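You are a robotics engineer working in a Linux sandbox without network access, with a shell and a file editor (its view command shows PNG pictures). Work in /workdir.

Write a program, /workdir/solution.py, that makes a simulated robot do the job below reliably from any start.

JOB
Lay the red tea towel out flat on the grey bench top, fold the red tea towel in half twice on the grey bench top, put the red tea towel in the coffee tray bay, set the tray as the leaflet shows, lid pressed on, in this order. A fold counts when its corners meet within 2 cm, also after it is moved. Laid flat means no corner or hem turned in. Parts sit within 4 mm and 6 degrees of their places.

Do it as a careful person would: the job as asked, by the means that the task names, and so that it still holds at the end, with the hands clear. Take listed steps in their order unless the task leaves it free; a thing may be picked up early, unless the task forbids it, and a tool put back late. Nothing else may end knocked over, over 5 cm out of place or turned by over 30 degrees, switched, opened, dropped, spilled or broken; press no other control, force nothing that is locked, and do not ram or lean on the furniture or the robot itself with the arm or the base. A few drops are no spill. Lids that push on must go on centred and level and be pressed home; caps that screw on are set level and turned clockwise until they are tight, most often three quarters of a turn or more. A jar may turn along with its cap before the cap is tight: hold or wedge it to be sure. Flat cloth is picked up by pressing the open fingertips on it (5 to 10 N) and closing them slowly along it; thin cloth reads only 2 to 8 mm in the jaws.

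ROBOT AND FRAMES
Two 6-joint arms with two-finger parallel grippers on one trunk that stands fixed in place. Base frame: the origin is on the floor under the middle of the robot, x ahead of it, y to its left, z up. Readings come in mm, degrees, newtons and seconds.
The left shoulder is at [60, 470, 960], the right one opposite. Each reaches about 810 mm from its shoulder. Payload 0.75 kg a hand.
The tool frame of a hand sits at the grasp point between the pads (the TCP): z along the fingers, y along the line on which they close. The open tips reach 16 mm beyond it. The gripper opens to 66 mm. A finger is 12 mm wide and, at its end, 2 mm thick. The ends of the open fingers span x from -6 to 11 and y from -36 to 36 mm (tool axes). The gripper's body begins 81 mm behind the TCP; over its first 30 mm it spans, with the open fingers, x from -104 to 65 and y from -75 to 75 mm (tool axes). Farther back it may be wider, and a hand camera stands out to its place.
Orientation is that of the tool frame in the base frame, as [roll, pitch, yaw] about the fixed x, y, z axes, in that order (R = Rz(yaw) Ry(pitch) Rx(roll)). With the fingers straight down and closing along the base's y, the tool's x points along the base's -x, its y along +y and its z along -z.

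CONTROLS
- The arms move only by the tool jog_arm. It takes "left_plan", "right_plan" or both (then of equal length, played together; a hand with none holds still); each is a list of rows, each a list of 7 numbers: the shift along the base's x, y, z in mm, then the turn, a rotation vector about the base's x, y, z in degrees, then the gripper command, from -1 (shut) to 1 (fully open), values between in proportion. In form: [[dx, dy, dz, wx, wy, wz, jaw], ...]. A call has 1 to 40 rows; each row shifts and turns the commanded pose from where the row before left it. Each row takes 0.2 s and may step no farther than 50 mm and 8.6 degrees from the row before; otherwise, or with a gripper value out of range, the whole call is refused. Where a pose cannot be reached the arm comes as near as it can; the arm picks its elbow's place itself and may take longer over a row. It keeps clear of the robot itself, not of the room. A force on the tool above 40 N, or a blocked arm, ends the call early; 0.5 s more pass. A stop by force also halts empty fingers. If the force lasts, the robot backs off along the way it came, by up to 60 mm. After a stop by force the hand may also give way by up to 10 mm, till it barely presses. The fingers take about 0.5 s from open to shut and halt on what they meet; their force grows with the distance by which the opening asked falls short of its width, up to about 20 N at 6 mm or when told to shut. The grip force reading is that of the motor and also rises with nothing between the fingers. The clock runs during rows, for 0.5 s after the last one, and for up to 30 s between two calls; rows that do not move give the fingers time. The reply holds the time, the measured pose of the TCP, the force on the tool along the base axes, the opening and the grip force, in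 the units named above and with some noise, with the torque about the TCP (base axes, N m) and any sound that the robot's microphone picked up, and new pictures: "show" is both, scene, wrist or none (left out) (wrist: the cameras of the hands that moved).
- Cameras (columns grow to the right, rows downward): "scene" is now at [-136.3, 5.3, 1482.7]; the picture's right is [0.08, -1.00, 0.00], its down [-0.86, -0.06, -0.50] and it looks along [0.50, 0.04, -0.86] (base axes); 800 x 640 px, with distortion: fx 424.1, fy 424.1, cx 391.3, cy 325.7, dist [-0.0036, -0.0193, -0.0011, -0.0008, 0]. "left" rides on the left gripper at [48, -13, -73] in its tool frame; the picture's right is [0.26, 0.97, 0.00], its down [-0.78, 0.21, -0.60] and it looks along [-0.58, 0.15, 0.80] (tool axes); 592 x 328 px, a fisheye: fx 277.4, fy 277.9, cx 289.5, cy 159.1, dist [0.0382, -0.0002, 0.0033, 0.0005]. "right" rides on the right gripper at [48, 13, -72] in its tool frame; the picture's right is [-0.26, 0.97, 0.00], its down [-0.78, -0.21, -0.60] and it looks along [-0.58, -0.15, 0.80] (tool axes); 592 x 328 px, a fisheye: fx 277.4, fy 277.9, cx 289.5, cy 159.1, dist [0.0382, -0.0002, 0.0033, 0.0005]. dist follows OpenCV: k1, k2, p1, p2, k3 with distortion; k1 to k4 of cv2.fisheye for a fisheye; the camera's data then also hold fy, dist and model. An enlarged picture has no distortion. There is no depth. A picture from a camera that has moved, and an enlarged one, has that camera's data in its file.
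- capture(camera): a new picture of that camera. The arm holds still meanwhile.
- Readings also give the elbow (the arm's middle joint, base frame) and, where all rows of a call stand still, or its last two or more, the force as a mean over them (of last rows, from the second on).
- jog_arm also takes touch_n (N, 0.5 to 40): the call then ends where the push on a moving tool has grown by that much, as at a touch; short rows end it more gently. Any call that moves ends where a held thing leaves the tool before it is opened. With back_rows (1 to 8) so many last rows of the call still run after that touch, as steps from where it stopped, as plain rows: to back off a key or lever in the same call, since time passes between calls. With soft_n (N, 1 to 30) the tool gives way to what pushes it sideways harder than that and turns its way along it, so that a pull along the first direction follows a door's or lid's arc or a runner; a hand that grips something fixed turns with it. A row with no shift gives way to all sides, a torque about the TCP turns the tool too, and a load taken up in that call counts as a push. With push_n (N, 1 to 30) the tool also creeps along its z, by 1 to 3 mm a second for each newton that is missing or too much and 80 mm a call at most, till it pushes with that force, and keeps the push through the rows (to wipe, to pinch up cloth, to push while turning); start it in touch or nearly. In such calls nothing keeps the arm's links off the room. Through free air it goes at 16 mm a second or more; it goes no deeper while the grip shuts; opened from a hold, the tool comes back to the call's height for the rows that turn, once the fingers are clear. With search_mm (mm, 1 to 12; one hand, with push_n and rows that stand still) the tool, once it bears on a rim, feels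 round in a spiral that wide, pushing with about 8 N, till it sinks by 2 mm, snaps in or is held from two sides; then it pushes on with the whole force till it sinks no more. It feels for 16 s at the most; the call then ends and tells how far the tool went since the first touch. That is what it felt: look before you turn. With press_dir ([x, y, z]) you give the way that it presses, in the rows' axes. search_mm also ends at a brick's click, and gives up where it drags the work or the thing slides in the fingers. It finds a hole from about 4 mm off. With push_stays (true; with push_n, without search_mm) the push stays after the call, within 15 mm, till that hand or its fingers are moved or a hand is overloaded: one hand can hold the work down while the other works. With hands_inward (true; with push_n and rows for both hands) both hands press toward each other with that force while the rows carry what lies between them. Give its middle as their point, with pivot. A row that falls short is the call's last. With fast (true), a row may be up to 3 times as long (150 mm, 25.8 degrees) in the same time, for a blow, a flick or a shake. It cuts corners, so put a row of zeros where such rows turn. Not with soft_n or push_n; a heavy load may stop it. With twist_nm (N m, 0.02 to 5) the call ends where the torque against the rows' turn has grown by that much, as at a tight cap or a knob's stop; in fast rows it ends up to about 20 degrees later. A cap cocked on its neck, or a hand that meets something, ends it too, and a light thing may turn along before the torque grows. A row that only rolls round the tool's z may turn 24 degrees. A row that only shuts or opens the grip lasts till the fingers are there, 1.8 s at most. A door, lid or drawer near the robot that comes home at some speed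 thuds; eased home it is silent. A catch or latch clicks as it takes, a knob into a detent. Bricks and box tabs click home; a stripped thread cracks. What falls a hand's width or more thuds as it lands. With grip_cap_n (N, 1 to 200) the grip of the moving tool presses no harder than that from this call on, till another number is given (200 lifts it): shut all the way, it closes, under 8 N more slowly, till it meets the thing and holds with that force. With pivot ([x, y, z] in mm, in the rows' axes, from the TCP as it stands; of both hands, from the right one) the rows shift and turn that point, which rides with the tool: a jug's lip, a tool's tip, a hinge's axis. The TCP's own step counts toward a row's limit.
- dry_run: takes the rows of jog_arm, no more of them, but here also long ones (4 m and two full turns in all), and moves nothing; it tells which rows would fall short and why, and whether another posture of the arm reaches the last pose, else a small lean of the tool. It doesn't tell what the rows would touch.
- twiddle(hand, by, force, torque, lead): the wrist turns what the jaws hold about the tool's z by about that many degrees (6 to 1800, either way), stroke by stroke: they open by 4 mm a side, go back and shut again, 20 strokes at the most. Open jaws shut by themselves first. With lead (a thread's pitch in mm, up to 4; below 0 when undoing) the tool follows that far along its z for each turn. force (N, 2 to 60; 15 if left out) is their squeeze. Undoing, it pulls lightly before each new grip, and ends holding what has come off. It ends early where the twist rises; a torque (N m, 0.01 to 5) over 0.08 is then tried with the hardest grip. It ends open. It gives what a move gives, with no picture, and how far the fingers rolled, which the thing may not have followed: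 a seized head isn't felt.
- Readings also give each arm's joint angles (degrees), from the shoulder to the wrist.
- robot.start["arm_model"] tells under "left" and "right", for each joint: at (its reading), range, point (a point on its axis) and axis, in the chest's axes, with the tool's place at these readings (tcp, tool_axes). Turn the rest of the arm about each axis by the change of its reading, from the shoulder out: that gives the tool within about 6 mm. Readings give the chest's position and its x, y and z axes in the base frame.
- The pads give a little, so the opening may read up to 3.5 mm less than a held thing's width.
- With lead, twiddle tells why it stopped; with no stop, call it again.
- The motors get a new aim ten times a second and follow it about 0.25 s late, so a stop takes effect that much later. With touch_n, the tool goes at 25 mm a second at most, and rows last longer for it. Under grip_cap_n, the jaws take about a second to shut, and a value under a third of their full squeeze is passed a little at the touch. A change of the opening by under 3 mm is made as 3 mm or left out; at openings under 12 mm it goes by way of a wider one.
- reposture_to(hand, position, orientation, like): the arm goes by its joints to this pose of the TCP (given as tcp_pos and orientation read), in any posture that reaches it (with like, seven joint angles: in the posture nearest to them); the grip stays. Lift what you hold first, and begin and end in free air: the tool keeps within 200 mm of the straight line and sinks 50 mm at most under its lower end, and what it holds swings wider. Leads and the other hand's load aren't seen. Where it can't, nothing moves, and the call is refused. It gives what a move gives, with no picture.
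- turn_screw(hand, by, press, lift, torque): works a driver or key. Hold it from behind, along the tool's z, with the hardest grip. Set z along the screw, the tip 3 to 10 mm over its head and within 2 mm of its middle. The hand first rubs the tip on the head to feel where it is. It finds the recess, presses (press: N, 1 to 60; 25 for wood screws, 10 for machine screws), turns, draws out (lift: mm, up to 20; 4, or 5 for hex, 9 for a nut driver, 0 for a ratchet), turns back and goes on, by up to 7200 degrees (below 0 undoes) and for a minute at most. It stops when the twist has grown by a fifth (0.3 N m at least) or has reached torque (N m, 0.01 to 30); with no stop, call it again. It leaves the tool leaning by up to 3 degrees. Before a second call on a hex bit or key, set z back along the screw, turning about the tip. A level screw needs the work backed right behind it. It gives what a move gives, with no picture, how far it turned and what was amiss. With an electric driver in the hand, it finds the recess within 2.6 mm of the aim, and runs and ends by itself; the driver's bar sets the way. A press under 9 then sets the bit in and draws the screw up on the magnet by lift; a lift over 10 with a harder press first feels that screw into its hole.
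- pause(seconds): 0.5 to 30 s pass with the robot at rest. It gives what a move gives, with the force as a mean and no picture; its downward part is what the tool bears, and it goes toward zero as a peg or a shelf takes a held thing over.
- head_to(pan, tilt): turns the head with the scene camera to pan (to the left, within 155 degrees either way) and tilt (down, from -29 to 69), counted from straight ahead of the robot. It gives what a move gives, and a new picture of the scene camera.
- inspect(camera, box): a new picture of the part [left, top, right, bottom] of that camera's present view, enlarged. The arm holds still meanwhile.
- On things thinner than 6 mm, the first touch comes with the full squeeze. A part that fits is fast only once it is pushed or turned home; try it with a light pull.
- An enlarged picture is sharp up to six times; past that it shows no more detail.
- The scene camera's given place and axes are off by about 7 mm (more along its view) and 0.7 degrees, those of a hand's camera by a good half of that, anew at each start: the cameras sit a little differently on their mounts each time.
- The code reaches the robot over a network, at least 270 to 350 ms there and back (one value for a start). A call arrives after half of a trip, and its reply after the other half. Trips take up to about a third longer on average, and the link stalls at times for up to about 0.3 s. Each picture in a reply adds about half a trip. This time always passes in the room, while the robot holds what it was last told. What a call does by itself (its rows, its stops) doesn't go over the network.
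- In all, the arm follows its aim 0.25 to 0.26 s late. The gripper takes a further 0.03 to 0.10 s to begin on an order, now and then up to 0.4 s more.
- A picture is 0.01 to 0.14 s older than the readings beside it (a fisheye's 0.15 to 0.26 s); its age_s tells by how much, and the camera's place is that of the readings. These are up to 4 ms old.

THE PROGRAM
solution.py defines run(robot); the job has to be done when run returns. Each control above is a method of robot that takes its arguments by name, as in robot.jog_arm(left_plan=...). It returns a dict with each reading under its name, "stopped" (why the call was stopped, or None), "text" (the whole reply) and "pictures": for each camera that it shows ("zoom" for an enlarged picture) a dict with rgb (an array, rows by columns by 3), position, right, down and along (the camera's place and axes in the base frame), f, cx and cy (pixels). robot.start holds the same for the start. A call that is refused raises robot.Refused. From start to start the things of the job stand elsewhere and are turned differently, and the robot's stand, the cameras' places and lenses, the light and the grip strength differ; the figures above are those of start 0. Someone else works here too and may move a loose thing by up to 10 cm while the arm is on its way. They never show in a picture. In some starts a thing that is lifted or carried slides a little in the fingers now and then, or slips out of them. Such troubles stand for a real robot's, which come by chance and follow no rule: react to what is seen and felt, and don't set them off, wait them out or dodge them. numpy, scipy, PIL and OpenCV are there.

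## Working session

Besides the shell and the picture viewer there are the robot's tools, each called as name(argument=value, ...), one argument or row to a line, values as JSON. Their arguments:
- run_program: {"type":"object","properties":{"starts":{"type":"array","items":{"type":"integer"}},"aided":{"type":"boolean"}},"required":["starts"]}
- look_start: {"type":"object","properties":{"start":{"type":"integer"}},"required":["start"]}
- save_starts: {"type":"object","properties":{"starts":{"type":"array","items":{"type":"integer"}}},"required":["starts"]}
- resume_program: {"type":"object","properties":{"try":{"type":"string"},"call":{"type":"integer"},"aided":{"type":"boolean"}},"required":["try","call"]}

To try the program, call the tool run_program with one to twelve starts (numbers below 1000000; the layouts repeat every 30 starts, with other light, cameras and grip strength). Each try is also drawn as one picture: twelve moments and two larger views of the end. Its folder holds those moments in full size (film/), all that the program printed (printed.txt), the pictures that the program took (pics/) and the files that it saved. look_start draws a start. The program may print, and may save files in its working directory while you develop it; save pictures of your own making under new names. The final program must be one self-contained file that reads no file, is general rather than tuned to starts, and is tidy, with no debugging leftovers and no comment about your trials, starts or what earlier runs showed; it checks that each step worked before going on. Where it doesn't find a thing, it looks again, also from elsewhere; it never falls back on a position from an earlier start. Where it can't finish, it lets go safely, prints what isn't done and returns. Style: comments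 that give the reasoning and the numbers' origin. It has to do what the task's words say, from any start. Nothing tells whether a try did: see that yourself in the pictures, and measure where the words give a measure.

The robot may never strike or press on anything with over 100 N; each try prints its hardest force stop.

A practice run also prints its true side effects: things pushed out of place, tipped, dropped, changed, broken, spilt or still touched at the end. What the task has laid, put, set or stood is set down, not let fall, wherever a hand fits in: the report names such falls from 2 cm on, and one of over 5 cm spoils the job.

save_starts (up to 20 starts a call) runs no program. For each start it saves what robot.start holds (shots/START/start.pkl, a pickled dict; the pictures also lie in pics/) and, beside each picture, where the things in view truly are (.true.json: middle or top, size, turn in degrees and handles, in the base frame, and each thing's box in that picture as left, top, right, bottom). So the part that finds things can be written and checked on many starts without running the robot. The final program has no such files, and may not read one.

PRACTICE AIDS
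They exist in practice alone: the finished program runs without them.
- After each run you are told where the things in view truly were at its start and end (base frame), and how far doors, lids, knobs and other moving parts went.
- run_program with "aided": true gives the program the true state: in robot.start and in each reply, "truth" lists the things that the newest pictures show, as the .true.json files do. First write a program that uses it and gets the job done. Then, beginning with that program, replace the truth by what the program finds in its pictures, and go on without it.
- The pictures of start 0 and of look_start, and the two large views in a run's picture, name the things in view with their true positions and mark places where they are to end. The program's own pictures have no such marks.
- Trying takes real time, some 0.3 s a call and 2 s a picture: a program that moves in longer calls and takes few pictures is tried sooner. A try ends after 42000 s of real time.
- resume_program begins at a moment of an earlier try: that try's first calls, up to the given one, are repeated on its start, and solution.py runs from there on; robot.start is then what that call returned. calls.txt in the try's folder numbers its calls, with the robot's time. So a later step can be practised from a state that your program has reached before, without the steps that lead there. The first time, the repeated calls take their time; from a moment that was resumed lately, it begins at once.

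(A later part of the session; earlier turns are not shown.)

```bash
cd /workdir; cat dev/see.py
```

```text
# ---------------------------------------------------------------------------
# Seeing the towel
# ---------------------------------------------------------------------------

# The towel's size when it lies flat, measured in the head's picture.
LENGTH, WIDTH = 392.0, 295.0


class Undone(Exception):
    """A step did not come out as it should."""


def red(view, tint=0.33):
    """Red cloth: green and blue both far under red and close to each other, unlike wood."""
    r, g, b = np.moveaxis(cv2.GaussianBlur(view.rgb, (0, 0), 0.8).astype(np.float32) + 4, -1, 0)
    mask = (r - g > 0.17 * r) & (np.abs(g - b) < tint * (r - g)) & (r > 35)
    return cv2.morphologyEx(mask.astype(np.uint8), cv2.MORPH_OPEN, np.ones((3, 3), np.uint8))


def votes(view):
    """1 on cloth, -1 on bare bench, 0 where the dark fingers hide which it is."""
    cloth, light = red(view), view.rgb.max(2)
    bare = (light > 0.4 * np.percentile(light, 90)) & (cloth == 0)
    return cloth.astype(np.float32) - cv2.erode(bare.astype(np.uint8), np.ones((3, 3), np.uint8))


def sample(view, image, points):
    uv = view.pixel(points).astype(np.float32)
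    return cv2.remap(image, uv[..., 0], uv[..., 1], cv2.INTER_LINEAR)


def grid(origin, u, v, rows, columns):
    """Points a millimetre apart, so many to either side of an origin along two directions."""
    a, b = np.mgrid[-rows:rows + 1, -columns:columns + 1]
    return origin + a[..., None] * u + b[..., None] * v


def outlines(mask, least=150):
    """Outlines of the patches of a mask, the largest first."""
    found = cv2.findContours(mask, cv2.RETR_EXTERNAL, cv2.CHAIN_APPROX_NONE)[0]
    return [c[:, 0].astype(float) for c in sorted(found, key=cv2.contourArea, reverse=True)
            if cv2.contourArea(c) >= least]


def meet(origins, rays):
    """The point nearest to some rays, and by how much the farthest of them misses it."""
    across = [np.eye(3) - np.outer(d, d) for d in rays]
    point = np.linalg.solve(sum(across), sum(A @ o for A, o in zip(across, origins)))
    return point, max(np.linalg.norm(A @ (point - o)) for A, o in zip(across, origins))


def hanging_outline(view, plumb):
    """The outline of the hanging towel, on the upright plane through `plumb` that faces the camera."""
    facing = unit(flat(plumb - view.position))
    for outline in outlines(red(view)):
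        d = view.ray(outline)
        points = view.position + d * ((plumb - view.position) @ facing / np.maximum(d @ facing, 0.05))[:, None]
        if np.hypot(*(points - plumb)[:, :2].T).min() < 90:
            return points
    raise Undone("the hanging towel is not in sight")


def lowest(points):
    return points[points[:, 2] < points[:, 2].min() + 1].mean(0)


class Corner:
    """A vertex of the towel's outline with the directions of the two edges that leave it."""

    def __init__(self, ring, i):
        self.tip, self.legs, middles = ring[i], [], []
        for way in (1, -1):
            leg = ring[(i + way * np.arange(5, 28)) % len(ring)]
            along = np.linalg.svd(leg - leg.mean(0))[2][0]
            self.legs.append(along * np.sign(along @ (leg[-1] - leg[0])))
            middles.append(leg.mean(0))
        self.angle = float(np.degrees(np.arccos(np.clip(self.legs[0] @ self.legs[1], -1, 1))))
        self.point = meet(middles, self.legs)[0] if 40 < self.angle < 140 else self.tip
        self.blunt = dist(self.point, self.tip)


class Spread:
    """The towel as it lies on the bench: its outline, a point every 2 mm, and the corners of that."""

    def __init__(self, view, z=BENCH + 2):
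        self.view = view
        patches = [view.on_level(outline, z) for outline in outlines(red(view))]
        patches = [p for p in patches if (abs(np.median(p, 0)[:2] - (480, 100)) < (330, 700)).all()]
        if not patches:
            raise Undone("the towel is not in sight on the bench")
        outline = ndimage.gaussian_filter1d(patches[0], 1.5, axis=0, mode="wrap")
        run = np.concatenate([[0], np.cumsum(np.linalg.norm(np.diff(outline, axis=0), axis=1))])
        ring = np.column_stack([np.interp(np.arange(0, run[-1], 2), run, outline[:, k]) for k in range(3)])
        area = cv2.contourArea(ring[:, :2].astype(np.float32), oriented=True)
        self.ring, self.area = ring if area > 0 else ring[::-1], abs(area)
        back, on = self.ring - np.roll(self.ring, 12, 0), np.roll(self.ring, -12, 0) - self.ring
        bend = np.degrees(np.arctan2(np.cross(back, on)[:, 2], (back * on).sum(1)))
        sharpest = (bend == ndimage.maximum_filter1d(bend, 25, mode="wrap")) & (bend > 35)
        self.corners = [Corner(self.ring, i) for i in np.flatnonzero(sharpest)]

    def depth(self, point):
        """How far a point lies inside the outline."""
        return cv2.pointPolygonTest(self.ring[:, :2].astype(np.float32), (float(point[0]), float(point[1])), True)

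    def quad(self, ahead=0):
        """The corners near left, near right, far left and far right, looking along a heading."""
        if len(self.corners) < 4:
            raise Undone("the towel does not show four corners")
        return [max(self.corners, key=lambda c: c.point @ toward(ahead + off)) for off in (135, -135, 45, -45)]


class Hem:
    """Where to pinch a hem: `along` mm from its corner, the inner finger `depth` mm onto the cloth."""

    sweep, rise, bias, push = 1, 30, 0, 6

    def __init__(self, corner, leg, other_leg, along=22, depth=24):
        self.corner, self.leg, self.other_leg = flat(corner), unit(flat(leg)), unit(flat(other_leg))
        self.inward = np.cross(UP, self.leg) * np.sign(np.cross(UP, self.leg) @ self.other_leg)
        self.along, self.depth = along, depth
        self.shift = np.zeros(3)    # from where the head saw it to where the hand does

    width = property(lambda self: self.depth + 13)
    spot = property(lambda self: self.corner + self.along * self.leg + (self.depth - self.width / 2) * self.inward)
    grasp = property(lambda self: self.corner + self.along * self.leg + self.depth * self.inward)

    def align(self, view, reach, level=lambda p: BENCH + 2):
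        """Move the corner to where a picture shows it; `level` gives the bench's height in that camera's frame."""
        wedge = grid(self.corner, self.leg, self.other_leg, 80, 80)
        off = grid(np.zeros(2), vec(1, 0), vec(0, 1), 80, 80)
        seen = sample(view, votes(view), wedge + np.multiply.outer(level(wedge), UP))
        gain = seen[::-1, ::-1].cumsum(0).cumsum(1)[::-1, ::-1] - 0.1 * (off * off).sum(-1)
        best = np.unravel_index(np.argmax(np.where(abs(off).max(-1) <= reach, gain, -np.inf)), gain.shape)
        shift = wedge[best] - self.corner
        self.corner, self.shift = wedge[best], self.shift + shift
        return shift

    def to_crease(self, view):
        """How far inward from the corner the cloth ends, as it shows against the bench."""
        band = grid(self.corner + 40 * self.leg + 200 * self.inward + (BENCH + 2) * UP, self.inward, self.leg, 100, 15)
        return 100 + int(np.argmax(sample(view, votes(view), band).sum(1).cumsum()))


class Patch(Hem):
    """Where to pinch with both fingers on the cloth, which needs no aim."""

    def __init__(self, spot, closing):
        super().__init__(spot - 17 * closing, np.cross(UP, closing), closing, 0, 47)

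    def align(self, view, reach, level=None):
        return np.zeros(3)


def hem_offset(view, point, inward, reach=35):
    """How far inward from a point the cloth begins."""
    band = grid(point, inward, np.cross(UP, inward), reach, 20)
    return int(np.argmin(sample(view, votes(view), band).sum(1).cumsum() + abs(np.arange(-reach, reach + 1)))) - reach


class Pleat(Patch):
    """Where to pinch up a pleat square to a hem, which makes an arch of the hem."""

    sweep, push = 0, 10

    def __init__(self, point, across):
        super().__init__(point + 14 * across, np.cross(UP, across))
        self.across = across

    def align(self, view, reach, level=lambda p: BENCH + 2):
        edge = self.spot - 14 * self.across
        shift = hem_offset(view, at_height(edge, level(edge)), self.across, reach) * self.across
        self.corner = self.corner + shift
        return shift


def covered(arm, view, points):
    """Whether the hand's camera shows cloth at points given in tool axes. Its sheen counts too; no wood is that near."""
    return sample(view, red(view, 0.7).astype(np.float32), arm.p + points @ arm.R.T) > 0.5


def run_length(flags):
    """How many flags are set from the start on, passing over stray ones."""
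    return int(np.argmax(np.append(0, np.where(flags, 1, -1).cumsum())))


def on_finger(arm):
    """How far up the lower finger the cloth lies, and how far its corner stands out toward the camera (40: out of sight)."""
    view, lower = arm.look(), vec(0, -np.sign(arm.R[2, 1]), 0)
    tip = TIPS + arm.width / 2 * lower
    depth = run_length(covered(arm, view, grid(tip + 0.5 * lower + vec(2, 0, -25), lower, vec(0, 0, -1), 0, 25))[0])
    plane = grid(tip + vec(30, 0, -np.clip(depth, 12, 30)), vec(1, 0, 0), lower, 24, 14)
    corner = max(plane[covered(arm, view, plane)], key=lambda p: p[0] + 1.7 * p @ lower, default=tip)
    return depth, corner[0] - tip[0] if view.pixel(arm.p + arm.R @ corner)[1] > 7 else 40


def overhang(arm):
    """How far the side hem stands out beyond the shut fingertips, toward the camera."""
    return run_length(covered(arm, arm.look(), grid(TIPS + vec(27, 0, 5), vec(1, 0, 0), vec(0, 1, 0), 20, 7)).any(1)) + 7


def creases(view, points):
    """How plainly an edge runs along the rows of a grid of points, 0 to 1. A hem shows as a thin line even on cloth."""
    strip = sample(view, np.log(view.rgb.astype(np.float32) + 10), points)
    step = np.linalg.norm(ndimage.gaussian_filter(strip, (2.5, 1, 0), order=(0, 1, 0)), axis=2)
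    return np.clip((step / np.median(step) - 2) / 3, 0, 1)


def hem_shows(view, start, way, length):
    """How much of a hem can be followed from a corner, 0 to 1."""
    seen = creases(view, grid(start + length / 2 * way, way, np.cross(UP, way), length // 2, 50))[::4]
    best = -0.3 * abs(np.arange(-50, 51.0))
    for row in seen:
        best = row + np.maximum(best, ndimage.maximum_filter1d(best, 3) - 0.15)
    return best.max() / len(seen)


def find_end(view, guess, ahead, width, reach=70):
    """The middle of a free end of the cloth and the heading in which it points, found by its three edges."""
    seen, half = votes(view), int(width / 2)
    a, b = np.mgrid[-55:56, -half - 10:half + 11]
    outside = np.maximum(a, abs(b) - width / 2)
    template = np.where(abs(outside) < 10, -np.sign(outside), 0).astype(np.float32)

    def match(ahead):
        u, v = toward(ahead), toward(ahead + 90)
        plan = sample(view, seen, grid(at_height(guess, BENCH + 2), u, v, 55 + reach, half + 10 + reach))
        _, score, _, (j, i) = cv2.minMaxLoc(cv2.matchTemplate(plan, template, cv2.TM_CCORR))
        return score / abs(template).sum(), flat(guess) + (i - reach) * u + (j - reach) * v, ahead
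    score, end, ahead = max(map(match, ahead + np.arange(-24, 25)), key=lambda found: found[0]); L('   end %.2f'%score,end[:2],'%.0f'%ahead,'guess off',(end-guess)[:2])
    if score < 0.3:
        raise Undone("the towel's far end does not lie flat")
    return end, ahead


class Piece:
    """The folded towel as the head sees it: the least rectangle round it, lengthwise along about a heading."""

    def __init__(self, spread, ahead):
        def extent(ahead):
            return np.percentile(spread.ring @ about_z(ahead)[:, :2], (3, 97), axis=0)
        self.spread = spread
        self.ahead = min(ahead + np.arange(-40, 40, 0.5), key=lambda ahead: np.ptp(extent(ahead), axis=0).prod())
        self.u, self.v = toward(self.ahead), toward(self.ahead + 90)
        self.length, self.width = np.ptp(extent(self.ahead), axis=0)
        self.middle = extent(self.ahead).mean(0) @ (self.u, self.v)
        L('   piece',self.middle[:2],'%.0f  %.0f x %.0f fill %.3f'%(self.ahead,self.length,self.width,spread.area/self.length/self.width)) #D

    def corner(self, end, side):
        """The corner at the far (1) or near (-1) end, on the left (1) or right (-1) side."""
        return self.middle + end * self.length / 2 * self.u + side * self.width / 2 * self.v

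    def gap(self, bot, ends, length, z=BENCH + 3):
        """How far apart the corners lie on the open, right side, for a piece that is to be so long.

        A layer that falls short shows its hem. One that overshoots hides the other, but makes the piece larger."""
        seen = max(stagger(bot, self.corner(end, -1), -end * self.u, self.v, z) for end in ends)
        return max(seen, self.length - length, self.width - WIDTH / 2 - 3)


def innermost_hem(view, corner, edge, inward):
    """How far inside the outline the last hem runs that leaves a corner about along an edge.

    A hem on cloth is a faint but sharp step in brightness, which 44 mm of its length lift out of the weave."""
    light, steps = np.log(view.rgb[..., 0].astype(np.float32) + 10), []
    for slant in np.linspace(-0.4, 0.4, 21):
        way = unit(edge + slant * inward)
        strip = sample(view, light, grid(corner + 14 * edge + 22 * way + 42 * inward, way / 2, inward / 2, 44, 96))
        fine, broad = (ndimage.gaussian_filter(strip, (4, blur), order=(0, 1)) for blur in (1.1, 2.5))
        steps.append(abs(np.median(fine - broad, 0)))
    plain = np.max(steps, 0) / np.median(steps)
    # The weave alone comes to seven times the median. What is much weaker than an edge beside it is only its echo.
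    hems = (plain > 8) & (plain == ndimage.maximum_filter1d(plain, 9)) & (plain > 0.25 * ndimage.maximum_filter1d(plain, 21))
    return np.flatnonzero(hems[12:-12]).max(initial=0) / 2


def stagger(bot, near, u, v, z=BENCH + 3):
    """How far apart the layers end at a corner of the folded towel. From there, u and v point along its edges."""
    view = bot.zoom(at_height(near + 45 * (u + v), z), 133)
    ring = Spread(view, z).ring
    ring = ring[np.linalg.norm(ring - ring[np.argmin(ring @ (u + v))], axis=1) < 60]
    corner = at_height((ring @ u).min() * u + (ring @ v).min() * v, z)
    steps, notch = (innermost_hem(view, corner, v, u), innermost_hem(view, corner, u, v)), np.linalg.norm(ring - corner, axis=1).min()
    checked(bot, view, corner, u, v, steps, notch) #D
    return max(np.hypot(*steps), 1.3 * notch)
```

```bash
cd /workdir; cat dev/cloth.py
```

```text
# ---------------------------------------------------------------------------
# Handling cloth
# ---------------------------------------------------------------------------

AHEAD = vec(1, 0, 0)
SCOOP_WIDTH = 64


def pressing(newtons):
    return dict(push_n=newtons, press_dir=[0, 0, -1])


def holding(arm):
    """Empty jaws shut to 0.0 mm, or stop short of that with no force. One layer of cloth reads 1 to 2 mm."""
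    return arm.jaw < -0.9 and arm.width > 0.3 and arm.bot.now[arm.name + "_grasp_force"] > 0.8


def keep(*arms):
    if not all(map(holding, arms)):
        L('   widths',[a.width for a in arms])
        raise Undone("the towel left the fingers")


def travel(arm, p, R, height=880):
    """A way to a pose: straight up to a height that clears everything on the bench, across, and down."""
    start = at_height(arm.p, max(arm.p[2], height)), arm.R
    return [start, *arm.arc(at_height(p, max(p[2], height)), R, start=start), (p, R)]


def reaching(arm, tips, R):
    """The pose with the fingertips at a point, swung outward from R only as far as the reach demands."""
    for lean in range(0, 60, 3):
        Q = leaning(R, toward(arm.bearing(tips)), lean)
        roll = arm.joints(tips - Q @ TIPS, Q)[5]
        Q = Q @ about_z(np.clip(roll, -165, 165) - roll)
        if arm.reaches(tips - Q @ TIPS, Q):
            break
    return tips - Q @ TIPS, Q


def upright(arm, spot, closing, tilts=(-9, 6), side=None):
    """Fingers closing along a level direction, leaning about it only as far as the reach demands."""
    if side is None:
        side = max(heading(closing) + vec(90, -90), key=lambda side: abs(wrap(side - arm.bearing(spot))))
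    outward = toward(side) * np.sign(toward(side) @ (spot - arm.shoulder))
    for lean in range(0, 46, 3):
        R = leaning(down(side), outward, lean)
        if all(arm.reaches(at_height(spot, BENCH - 4) - TIP * R[:, 2], leaning(R, closing, tilt)) for tilt in tilts):
            return R
    raise Undone("it lies out of reach")


def park(bot, *arms):
    """Take hands to the sides, out of the head's view."""
    ways = {}
    for arm in arms:
        p = vec(300, 680 * arm.side, 1040)
        ways[arm] = travel(arm, p, arm.radial(p, 90, np.clip(arm.joints(arm.p, arm.R)[5], -90, 90)), 900)
    bot.move(ways, step=48, twist=8.4)


def try_pinch(bot, hems, Rs, thick):
    Rs, touch, plans = dict(Rs), {}, {}

    def over(arm, height, tilt=0):
        R = leaning(Rs[arm], hems[arm].inward, tilt)
        return at_height(hems[arm].spot, height) - R @ TIPS, R

    def aim(arm, reach):
        slope = Rs[arm][2, 1] * flat(Rs[arm][:, 1])
        return hems[arm].align(arm.look(), reach, lambda p: touch[arm] + (p - arm.tips) @ slope)
    bot.move({arm: travel(arm, *over(arm, BENCH + 45, -9), 880 if dist(arm.tips, hem.spot) > 50 else 0)
              for arm, hem in hems.items()}, width=FULL_WIDTH, step=45)
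    for arm, hem in hems.items():
        arm.calibrate()
        hem.f=hem.align(arm.look(), 32)
    for arm, hem in hems.items():
        # The hand's true lean is off by some degrees, and a finger that hovers catches nothing. So it lands
        # on its inner finger and rolls over until the torque tells that the outer one bears too.
        arm.move(over(arm, BENCH + 25, -9), over(arm, BENCH + 13, -9), step=12, width=hem.width + 6)
        arm.rows(still(arm, 6), **pressing(6))
        arm.rows([[0, 0, 0, *(0.8 * np.cross(hem.inward, UP)), arm.jaw]] * 23, twist_nm=0.15, **pressing(6))
        hem.lv=rotation_vector(arm.R@Rs[arm].T)@np.cross(hem.inward,UP); hem.R0=arm.R
        Rs[arm], touch[arm] = arm.R, arm.tips[2]
        arm.move((arm.p + 20 * UP, None), over(arm, touch[arm] + 14), step=12, width=hem.width)
    for arm, hem in hems.items():
        f=aim(arm, 25)
        arm.settle(*over(arm, touch[arm] + 6, hem.bias), step=8)
        L('    ',arm.name[0],'shift',hem.f[:2],f[:2],'level %.1f z %.0f'%(hem.lv,touch[arm]))
        # Closing, the hand follows so that the inner finger keeps its place, and rolls to keep the outer one down.
        widths = np.append(np.linspace(arm.width, 12, 7), [0, 0, 0])
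        rolls = np.diff(np.degrees(thick / np.maximum(widths, 14)))
        plans[arm] = still(arm, 8) + [[*(hem.sweep * less / 2 * hem.inward), *(roll * np.cross(hem.inward, UP)), jaw_for(width)]
                                      for less, roll, width in zip(-np.diff(widths), rolls, widths[1:])]
    bot.rows(plans, **pressing(max(hem.push for hem in hems.values())))
    bot.move({arm: [(arm.p + hem.rise * UP, None)] for arm, hem in hems.items()}, step=8); [held(a,hems[a]) for a in hems]


def pinch(bot, hems, Rs=None, thick=0.2, tries=4):
    """Pinch the cloth, {arm: Hem}, and raise it a little. A hand that comes up empty tries again further in."""
    Rs = Rs or {arm: upright(arm, hem.spot, hem.inward) for arm, hem in hems.items()}
    for _ in range(tries):
        try_pinch(bot, hems, Rs, thick)
        hems = {arm: hem for arm, hem in hems.items() if not holding(arm)}
        if not hems:
            return
        for hem in hems.values():
            hem.depth += 2
    raise Undone("the cloth could not be pinched")


def lower_finger(R):
    """From the TCP to the tip of the lower finger, with the jaws open for scooping."""
    return R @ (TIPS - vec(0, np.sign(R[2, 1]) * SCOOP_WIDTH / 2, 0))


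def lower_tip(arm):
    return arm.p + lower_finger(arm.R)


def shut_on_lower(arm):
    """Shut the jaws while the hand follows, so that the lower finger keeps its place under the cloth."""
    widths, lower = np.append(np.linspace(SCOOP_WIDTH, 12, 6), [0, 0, 0]), unit(lower_tip(arm) - arm.tips)
    arm.rows([[*(less / 2 * lower), 0, 0, 0, jaw_for(width)] for less, width in zip(-np.diff(widths), widths[1:])] + [[0] * 6 + [-1]] * 2)


def try_trace(arm, hem, R, holder):
    def at(along, depth, z, aside=0):
        Q = leaning(leaning(R, hem.leg, aside), hem.inward, 45)
        return at_height(hem.corner + along * hem.leg + depth * hem.inward, z) - lower_finger(Q), Q
    arm.move(*travel(arm, *at(5, -30, BENCH + 30)), width=FULL_WIDTH, step=45)
    arm.calibrate()
    f = hem.align(arm.look(), 45)
    # Beside the holder the hand also leans away from it, and the finger feels for the bench before it goes under.
    entry = (holder.tips - hem.corner) @ hem.leg - 48
    arm.move(at(entry - 45, -22, BENCH + 34, 28), at(entry - 45, -22, BENCH + 18, 28), width=SCOOP_WIDTH, step=28)
    arm.rows(still(arm, 8), **pressing(3))
    floor = lower_tip(arm)[2]
    off = hem_offset(arm.look(), at_height(hem.corner + (entry - 60) * hem.leg, floor), hem.inward)
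    arm.move(at(entry - 40, off - 22, floor + 12, 28), at(entry, off - 22, floor + 4, 28), step=9)
    arm.go(*at(entry, off + 27, floor + 2, 28), step=7, **pressing(2))
    arm.look(); o = '' #D
    along, depth = min(62, entry - 25), 24 + off * min(1, 62 / max(entry - 60, 1))
    arm.move(at(entry - 12, off + 28, floor + 7, 28), at(max(along, entry - 70), (off + 28 + depth) / 2, floor + 8), step=8)
    # The last stretch goes by sight, until the hem lies 20 mm up the finger and the corner 25 mm beside it.
    for _ in range(10):
        arm.go(*at(along, depth, floor + 7), step=8)
        hem.depth, hem.along = on_finger(arm)
        o += ' %d,%d' % (hem.along, hem.depth) #D
        if hem.along < 30 and (abs(hem.depth - 20) < 6 or hem.depth < 6):
            break
        along, depth = along - np.clip(hem.along - 25, -8, 13), depth + np.clip(20 - hem.depth, -10, 7)
    L(_n[0], '   trace', arm.name[0], f[:2], 'floor %.0f entry %.0f off %.0f end %.0f %.0f:' % (floor, entry, off, along, depth), o) #D
    if hem.along < 38 and hem.depth > 11:
        shut_on_lower(arm)
    return holding(arm)


def trace(arm, hem, R, holder):
    """Take a corner by its faces: a finger goes under the hem where the other hand holds it up, and runs along it."""
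    for _ in range(3):
        if try_trace(arm, hem, R, holder):
            return
        arm.grip(SCOOP_WIDTH)
        arm.go(arm.p - 45 * arm.R[:, 2], step=12)
        keep(holder)
    raise Undone("a corner could not be scooped up")


class Pair:
    """Both hands on one edge of the towel, moved as one."""

    def __init__(self, bot, span, Rs):
        """`Rs` are the hands' orientations for when the edge runs from right to left."""
        self.bot, self.span, self.Rs, self.arms = bot, span, Rs, (bot.left, bot.right)

    def pose(self, arm, tips, ahead, lean):
        return reaching(arm, tips, leaning(about_z(ahead) @ self.Rs[arm], toward(ahead), lean))

    def go(self, *way, **how):
        """Waypoints are (the middle between the fingertips, the heading square to the edge, the lean along it)."""
        self.bot.move({arm: [self.pose(arm, middle + arm.side * self.span / 2 * toward(ahead + 90), ahead, lean)
                             for middle, ahead, lean in way] for arm in self.arms}, **how)
        keep(*self.arms)


def drag(bot, paths):
    """Slide the towel under the shut fingertips, {arm: ten points}. Its layers cling to each other more than to the bench."""
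    def pose(arm, p, z):
        return reaching(arm, at_height(p, z), leaning(down(arm.bearing(p) + 180), toward(arm.bearing(p)), 12))
    bot.move({arm: travel(arm, *pose(arm, path[0], BENCH + 40)) for arm, path in paths.items()}, width=0, step=45)
    bot.move({arm: [pose(arm, path[0], BENCH + 12)] for arm, path in paths.items()}, step=10)
    bot.rows({arm: still(arm, 8) for arm in paths}, **pressing(3))
    for k in (1, 4, 7):
        bot.move({arm: [pose(arm, p, arm.tips[2]) for p in path[k:k + 3]] for arm, path in paths.items()}, step=4, **pressing(3))
    bot.move({arm: [(arm.p + 45 * UP, None)] for arm in paths}, step=12)
    park(bot, *paths)


def comb_out(bot, arms, way, length):
    """Open just enough to let the cloth run, and stroke its edge flat in leaving."""
    bot.move({arm: [(arm.p, None)] for arm in arms}, width=16)
    bot.call("pause", seconds=0.5)
    bot.move({arm: [reaching(arm, arm.tips + step, arm.R) for step in
                    (0.45 * length * way - 6 * UP, length * way - 8 * UP, length * way + 30 * UP)] for arm in arms}, step=8)


def hang(bot, holder, twist):
    """Hold the towel up so that its lowest corner is at a handy height, and return about where that is."""
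    def hold(z):
        p = vec(350, 30 * holder.side, z)
        holder.swing(p, about_z(twist * holder.side) @ holder.radial(p, (1400 - z) * 0.18), step=25)
        bot.call("pause", seconds=1)
        keep(holder)
    hold(1400)
    below = holder.p[2] - neck(bot.zoom(at_height(holder.p, 1120), 440), holder.p)[2]
    hold(np.clip(1150 + below, 1340, 1480))
    return at_height(holder.p, max(holder.p[2] - below, 1020))


def catch_pose(arm, p):
    return about_z(-20 * arm.side) @ arm.radial(p, -25, 180)


def wait_pose(arm):
    p = at_height(arm.shoulder + 420 * toward(-38 * arm.side), 1150)
    return p, catch_pose(arm, p)


def neck(view, near):
    """The middle of the hanging towel 20 mm above its lowest point, on the upright plane through `near`."""
    points = hanging_outline(view, near)
    low, across = lowest(points), np.cross(UP, unit(flat(near - view.position)))
    band = (points[(np.abs(points[:, 2] - low[2] - 20) < 3) & (np.hypot(*(points - low)[:, :2].T) < 60)] - low) @ across
    return low + 20 * UP + across * (band.min(initial=20) + band.max(initial=-20)) / 2


def catch(bot, arm, holder, twist, deeper):
    """Take the lowest corner of the hanging towel. Returns how far below the holder it hung, or 0."""
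    spot = hang(bot, holder, twist)
    plumb = holder.p; z0=spot[2]
    R = catch_pose(arm, spot)
    ahead = unit(flat(R[:, 2]))
    across = np.cross(UP, ahead)
    # The hand's true place is centimetres off up here, so it goes by its own camera: four looks from
    # side to side, of which only those count that show the corner between the fingers.
    origins, rays = [], []; miss=0
    for k in range(9):
        arm.go(spot - 110 * ahead + (0, 25, -42, 42)[len(rays)] * across - 30 * UP, R, width=FULL_WIDTH)
        view = arm.look()
        seen = neck(view, spot)
        if abs((view.position + 95 * unit(seen - view.position) - arm.p) @ R[:, 1]) < 27 and abs(seen[2] - spot[2]) < 45:
            origins.append(view.position)
            rays.append(unit(seen - view.position))
            seen, miss = meet(origins, rays) if len(rays) > 1 else (seen, 0)
        spot = np.clip(seen, at_height(plumb - 130, 990), plumb + (130, 130, -90))
        if len(rays) == 4:
            break
    arm.go(spot - 50 * ahead - 42 * UP, R)
    grasp = neck(arm.look(), spot) + deeper * ahead
    arm.move((grasp - 45 * UP - 30 * ahead, R), (grasp - 45 * UP, R), (grasp - 15 * UP, R), step=20)
    arm.go(grasp, R, step=8)
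    arm.grip(0); arm.look(); C=corners(bot); L(_n[0],'  catch',arm.name[0],'z0 %.0f'%z0,spot,'k %d miss %.1f len %.0f w %.1f'%(k,miss,plumb[2]-spot[2],arm.width),'true d',np.sort(np.linalg.norm(C-holder.p,axis=1)).round(),np.linalg.norm(C-arm.p,axis=1).min().round())
    if holding(arm):
        return plumb[2] - spot[2]
    arm.grip(FULL_WIDTH)
    arm.go(spot - 110 * ahead - 50 * UP, R)
    return 0


def hand_over(bot, holder, taker):
    """The holder lets go, beside the other hand so that the towel falls clear of it."""
    high, low = vec(360, 110 * holder.side, 1300), vec(360, 110 * taker.side, 1200)
    bot.move({holder: holder.arc(high, holder.radial(high, 30)), taker: taker.arc(low, taker.radial(low, 35, 60 * taker.side))})
    holder.grip(FULL_WIDTH)
    holder.go(holder.p - 90 * toward(holder.bearing(high)))
    p = vec(380, 60 * taker.side, 1320)
    taker.swing(p, taker.radial(p, 20))
```

```bash
cd /workdir; cat dev/spread.py
```

```text
# ---------------------------------------------------------------------------
# The work place
# ---------------------------------------------------------------------------

class Site:
    """The tray, the leaflet, and the patch of bench where the towel is worked.

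    Both hands reach the bench only where the tray stands, so the tray goes to the left for that time."""

    def __init__(self, bot):
        self.bot = bot
        park(bot, bot.left, bot.right)
        bot.call("head_to", pan=-5, tilt=50)
        edges = Edges(bot.scene)
        tray, merit = search(edges, TRAY_EDGES, lattice(range(330, 560, 8), range(-250, 150, 8), range(-8, 9, 4)), [5, 5, 2])
        self.home = self.tray = calibrate_scene(bot, tray)
        bot.call("head_to", pan=8, tilt=47)
        self.leaflet, merit = search(Edges(bot.scene), LEAFLET_EDGES, self.home * (1, 1, 0)
                                     + lattice(range(130, 330, 8), range(-220, 60, 8), range(-12, 13, 3)), [5, 5, 2])
        x, y, _ = self.home
        self.edge = x - 150 - self.bench_beyond(vec(x - 150, y + 100, BENCH), -AHEAD)
        self.aside = y + np.clip(self.bench_beyond(vec(x + 170, y + 300, BENCH), toward(90)) + 120, 400, 545)
        # The near hem lies where the hands clear the platform, and the far one keeps off the leaflet's foot.
        self.near = max(self.edge + 25, min(297, self.leaflet[0] - 27 - WIDTH))
        self.middle = float(np.clip(0, y + 72, self.aside - 185 - LENGTH / 2 - 30))
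        L('site',self.home,self.leaflet,'%.2f edge %.0f aside %.0f near %.0f middle %.0f'%(merit,self.edge,self.aside-y,self.near,self.middle))

    def bench_beyond(self, start, way):
        """How far the pale bench top shows from a point on it in a direction."""
        view = self.bot.scene
        band = grid(start + 300 * way, way, np.cross(UP, way), 300, 60)
        light = np.percentile(sample(view, view.rgb.min(2).astype(np.float32), band), 80, axis=1)
        return float(np.count_nonzero(light > 0.62 * np.percentile(light[:200], 90)))

    def towel(self):
        """The towel as the head sees it: first anywhere on the bench, then enlarged."""
        self.bot.call("capture", camera="scene")
        ring = Spread(self.bot.scene).ring
        pixels = self.bot.scene.pixel(ring)
        return Spread(self.bot.zoom((ring.min(0) + ring.max(0)) / 2, (np.ptp(pixels, axis=0) * (1, 1.25)).max() + 60))

    def pull_tray(self, arm, wall, y):
        """Draw the tray along by the left (1) or the right (-1) wall until its middle is at y. Pushed, it would slew."""
        start = at_height(placed(vec(0, 182.5 * wall, 0), self.tray), 757)
        end = vec(self.home[0], y + 182.5 * wall, 759)
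        def pose(tips):
            R = upright(arm, tips, toward(90), [0], 180)
            return tips - R @ TIPS, R
        arm.move(*travel(arm, *pose(start + 45 * UP)), width=56, step=45)
        arm.settle(*pose(start + 25 * UP), within=3, tries=2)
        arm.go(*pose(start), step=12)
        arm.grip(0, grip_cap_n=200); w=arm.width
        if arm.width > 3:
            arm.move(*[pose(tips) for tips in np.linspace(start, end, 7)[1:]], step=20)
            self.tray = vec(self.home[0], arm.tips[1] - 182.5 * wall, 0)
        arm.grip(24)
        arm.go(arm.p + 45 * UP, step=15); L(_n[0],'  tray w',w,self.tray)

    def see_tray(self):
        self.bot.call("head_to", pan=8 + 25 * (self.tray[1] > 200), tilt=47)
        self.tray, m = find_tray(self.bot, self.tray); L('   tray seen',self.tray,'%.2f'%m)

    is_clear = property(lambda self: self.tray[1] > self.aside - 35)

    def clear(self):
        """Take the tray aside."""
        for _ in range(4):
            if self.is_clear:
                return
            self.pull_tray(self.bot.left, 1, self.aside)
            park(self.bot, self.bot.left)
            self.see_tray()
            self.bot.call("head_to", pan=8, tilt=47)
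        raise Undone("the tray would not slide aside")


# ---------------------------------------------------------------------------
# Laying the towel out
# ---------------------------------------------------------------------------

def pick_up(bot, site):
    """Pinch the towel wherever it lies. Returns the hand that holds it."""
    for attempt in range(6):
        heap = site.towel()
        spots = heap.ring.mean(0) + RANDOM.normal(0, 25 + 10 * attempt, (30, 3)) * (1, 1, 0)
        spot = max(spots, key=lambda p: min(heap.depth(p), 45) - 0.2 * dist(p, (400, p[1])))
        arm = bot.left if spot[1] > -40 else bot.right
        try:
            pinch(bot, {arm: Patch(spot, toward(arm.bearing(spot) + 90 + (0, 35, -35)[attempt % 3]))}, thick=2, tries=1)
            return arm
        except Undone:
            arm.grip(FULL_WIDTH)
            park(bot, arm)
    raise Undone("the towel could not be picked up")


def take_diagonal(bot, site, holder):
    """Get two opposite corners into the hands. What hangs lowest is a corner, and from there the opposite one."""
    holder.go(*reaching(holder, at_height(holder.tips, max(holder.tips[2], 1020)), holder.R), step=25)
    p = vec(380, np.clip(holder.p[1], -60, 280), 1350)
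    holder.swing(p, holder.radial(p, 10), step=30)
    keep(holder)
    for _ in range(6):
        taker = bot.right if holder is bot.left else bot.left
        if holder is bot.right:
            site.clear()
        taker.swing(*wait_pose(taker), step=45, width=FULL_WIDTH)
        for twist, deeper in ((0, -4), (22, 6), (-20, -14), (10, 0)):
            length = catch(bot, taker, holder, twist, deeper)
            if length:
                break
        else:
            break
        if length > LENGTH - 5 and site.is_clear:
            return
        hand_over(bot, holder, taker)
        holder = taker
    raise Undone("two opposite corners could not be caught")


def lay_triangle(bot, site):
    """Stretch the diagonal and lay it down, both halves trailing."""
    arms = bot.left, bot.right
    x, y = max(site.near, 290), max(site.middle, site.home[1] + 75)
    ways = {arm: vec(350, y + 130 * arm.side, 1200) for arm in arms}
    bot.move({arm: arm.arc(p, arm.radial(p, 25, -125 * arm.side)) for arm, p in ways.items()}, step=25)
    pair = Pair(bot, 455, {arm: down(-90 * arm.side) for arm in arms})
    bot.move({arm: arm.arc(*pair.pose(arm, vec(x + 30, y + 160 * arm.side, 1085), 0, 25)) for arm in arms}, step=25)
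    pair.go((vec(x + 30, y, 1085), 0, 25), step=12); bot.zoom(vec(x+30,y,980),400)
    pair.go(*[(vec(x + dx, y, BENCH + z), 0, 25) for dx, z in ((-20, 250), (20, 200), (115, 115), (235, 35))], step=20)
    pair.span = 425     # let go under tension, the cloth would spring back in a heap
    pair.go((vec(x + 255, y, BENCH + 28), 0, 25), step=10)


def let_go(bot, arm):
    arm.grip(40)
    arm.move((arm.p + vec(0, 30 * arm.side, 10), None), (arm.p + vec(0, 30 * arm.side, 80), None))
    park(bot, arm)


def take_long_hem(bot, site):
    """Each tip of the triangle shares a long hem with the farther hand. The other hand takes the uppermost tip."""
    triangle, choices = site.towel(), []; pt(bot,'triangle')
    for tip in triangle.corners:
        keeper, arm = sorted((bot.left, bot.right), key=lambda arm: -dist(arm.tips, tip.point))
        legs = sorted(tip.legs, key=lambda leg: -leg @ (keeper.tips - tip.point))
        if 60 < tip.angle < 120 and tip.point[0] < keeper.tips[0] - 110 and 0.72 < dist(keeper.tips, tip.point) / LENGTH < 1.05:
            choices.append((hem_shows(triangle.view, tip.point, legs[0], 230), keeper, arm, Hem(tip.point, *legs, depth=26))); L('   tip',tip.point[:2],'ang %.0f blunt %.0f d %.0f shows %.2f'%(tip.angle,tip.blunt,dist(keeper.tips,tip.point),choices[-1][0]))
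    shows, keeper, arm, hem = max(choices, key=lambda choice: choice[0], default=(0, None, None, None))
    if shows < 0.7:
        raise Undone("no tip of the triangle lies free")
    let_go(bot, arm); hem.sweep=0
    pinch(bot, {arm: hem})
    return Pair(bot, LENGTH - hem.along - 10, {either: down(90 * arm.side) for either in (arm, keeper)})


def lay_sheet(bot, site, pair):
    """Hang the towel from its long hem and draw it down onto the bench, away from the robot.

    The way starts shallow, which bends the bottom hem back before it bears weight and could tuck under."""
    hang, span = WIDTH - 24, pair.span
    def at(x, z, lean=15):
        return vec(site.near + x, site.middle, BENCH + z), 0, lean
    pair.span = span - 25
    pair.go(at(60, hang + 70), step=25)
    pair.span = span
    pair.go(at(-20, hang + 50), step=15); bot.zoom(vec(site.near-20,site.middle,920),400); bites(bot)
    pair.go(at(-63, hang + 30), at(-63, hang + 14), step=12)
    bot.call("pause", seconds=1)
    pair.go(at(40, hang - 32), at(hang - 22, 30, 10), at(hang - 4, 20, 10), step=15); bot.zoom(vec(430,site.middle,740),300)
    comb_out(bot, pair.arms, AHEAD, 36)
    park(bot, *pair.arms)


def flaws(sheet):
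    """By how many mm the outline falls short of a flat towel's, at its worst corner or side."""
    a, b, c, d = corners = sheet.quad()
    sides = [LENGTH - dist(a.point, b.point), LENGTH - dist(c.point, d.point), WIDTH - dist(a.point, c.point), WIDTH - dist(b.point, d.point)]
    L('   sides short',np.array(sides),'blunt',np.array([k.blunt for k in corners]),'ang',np.array([k.angle for k in corners]).round(),'area %.3f'%(sheet.area/LENGTH/WIDTH),len(sheet.corners))
    return max(*sides, *[1.25 * k.blunt for k in corners], 350 * (1 - sheet.area / LENGTH / WIDTH))


def near_hem(sheet):
    """The left and right end of the near long hem, and the direction from it onto the cloth."""
    a, b = (flat(corner.point) for corner in sheet.quad()[:2])
    if dist(a, b) < LENGTH - 45 or abs(heading(a - b) - 90) > 25:
        raise Undone("the near hem does not lie free")
    return a, b, np.cross(unit(a - b), UP)


def take_near_hem(bot, site, sheet):
    """Take both corners of the near long hem by their faces. Pinched up, they would come out creased and uneven."""
    left, right = bot.left, bot.right
    a, b, u = near_hem(sheet)
    # A hand that leans for scooping reaches 140 mm back, and the platform begins at x = 196.
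    drag(bot, {arm: np.linspace((a + b) / 2 + 120 * u + arm.side * 150 * unit(a - b), vec(365 + 120, site.middle + arm.side * 153, 0), 10)
               for arm in (left, right)})
    a, b, u = near_hem(site.towel()); pt(bot,'DRAGGED')
    v, ahead = unit(a - b), heading(u)
    Rs = {arm: down(90 * arm.side) for arm in (left, right)}
    pinch(bot, {left: Pleat(b + np.clip(-b[1], 150, 220) * v, u)}, thick=0)
    tips, R = at_height(left.tips, BENCH + 45), leaning(leaning(down(ahead + 180), -v, 30), -u, 12)
    left.go(*reaching(left, tips, R), step=10)
    hems = {left: Hem(a - 25 * v, -v, u), right: Hem(b + 30 * v, v, u)}
    trace(right, hems[right], about_z(ahead) @ Rs[right], left)
    left.grip(40)
    tips, R = at_height(b + 20 * v + 21 * u, BENCH + 42), leaning(leaning(down(ahead - 90), v, 12), -u, 15)
    bot.move({left: [(left.p + 70 * UP + 30 * v, None)] * 2, right: [(right.p + 20 * UP, None), reaching(right, tips, R)]}, step=12)
    keep(right)
    trace(left, hems[left], about_z(ahead) @ Rs[left], right)
    pair = Pair(bot, LENGTH - 55, Rs)
    pair.go((at_height((left.tips + right.tips) / 2, BENCH + 55), ahead, 0), step=12)
    for arm, hem in hems.items():
        hem.along = overhang(arm) - 4
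        held(arm, hem) #D
    pair.span = LENGTH - hems[left].along - hems[right].along
    return pair, hems


def one_hand(bot):
    """After a mishap: free all hands but one that still holds the towel, and return that one."""
    holder = max((arm for arm in (bot.left, bot.right) if holding(arm)), key=lambda arm: RANDOM.random(), default=None)
    for arm in (bot.left, bot.right):
        if arm is not holder:
            let_go(bot, arm)
    return holder


def lay_flat(bot, site, holder=None):
    """Laying by the near hem turns the towel over, so what was creased in the fingers then hangs free."""
    take_diagonal(bot, site, holder or pick_up(bot, site)); L(_n[0],'DIAGONAL',bot.now['clock'])
    lay_triangle(bot, site); L(_n[0],'TRIANGLE')
    pair = take_long_hem(bot, site); L(_n[0],'LONG HEM')
    for _ in range(4):
        lay_sheet(bot, site, pair)
        sheet = site.towel(); pt(bot,'SHEET')
        if flaws(sheet) < 15:
            return sheet
        pair, _ = take_near_hem(bot, site, sheet); L(_n[0],'NEAR HEM')
    raise Undone("the towel does not lie flat")
```

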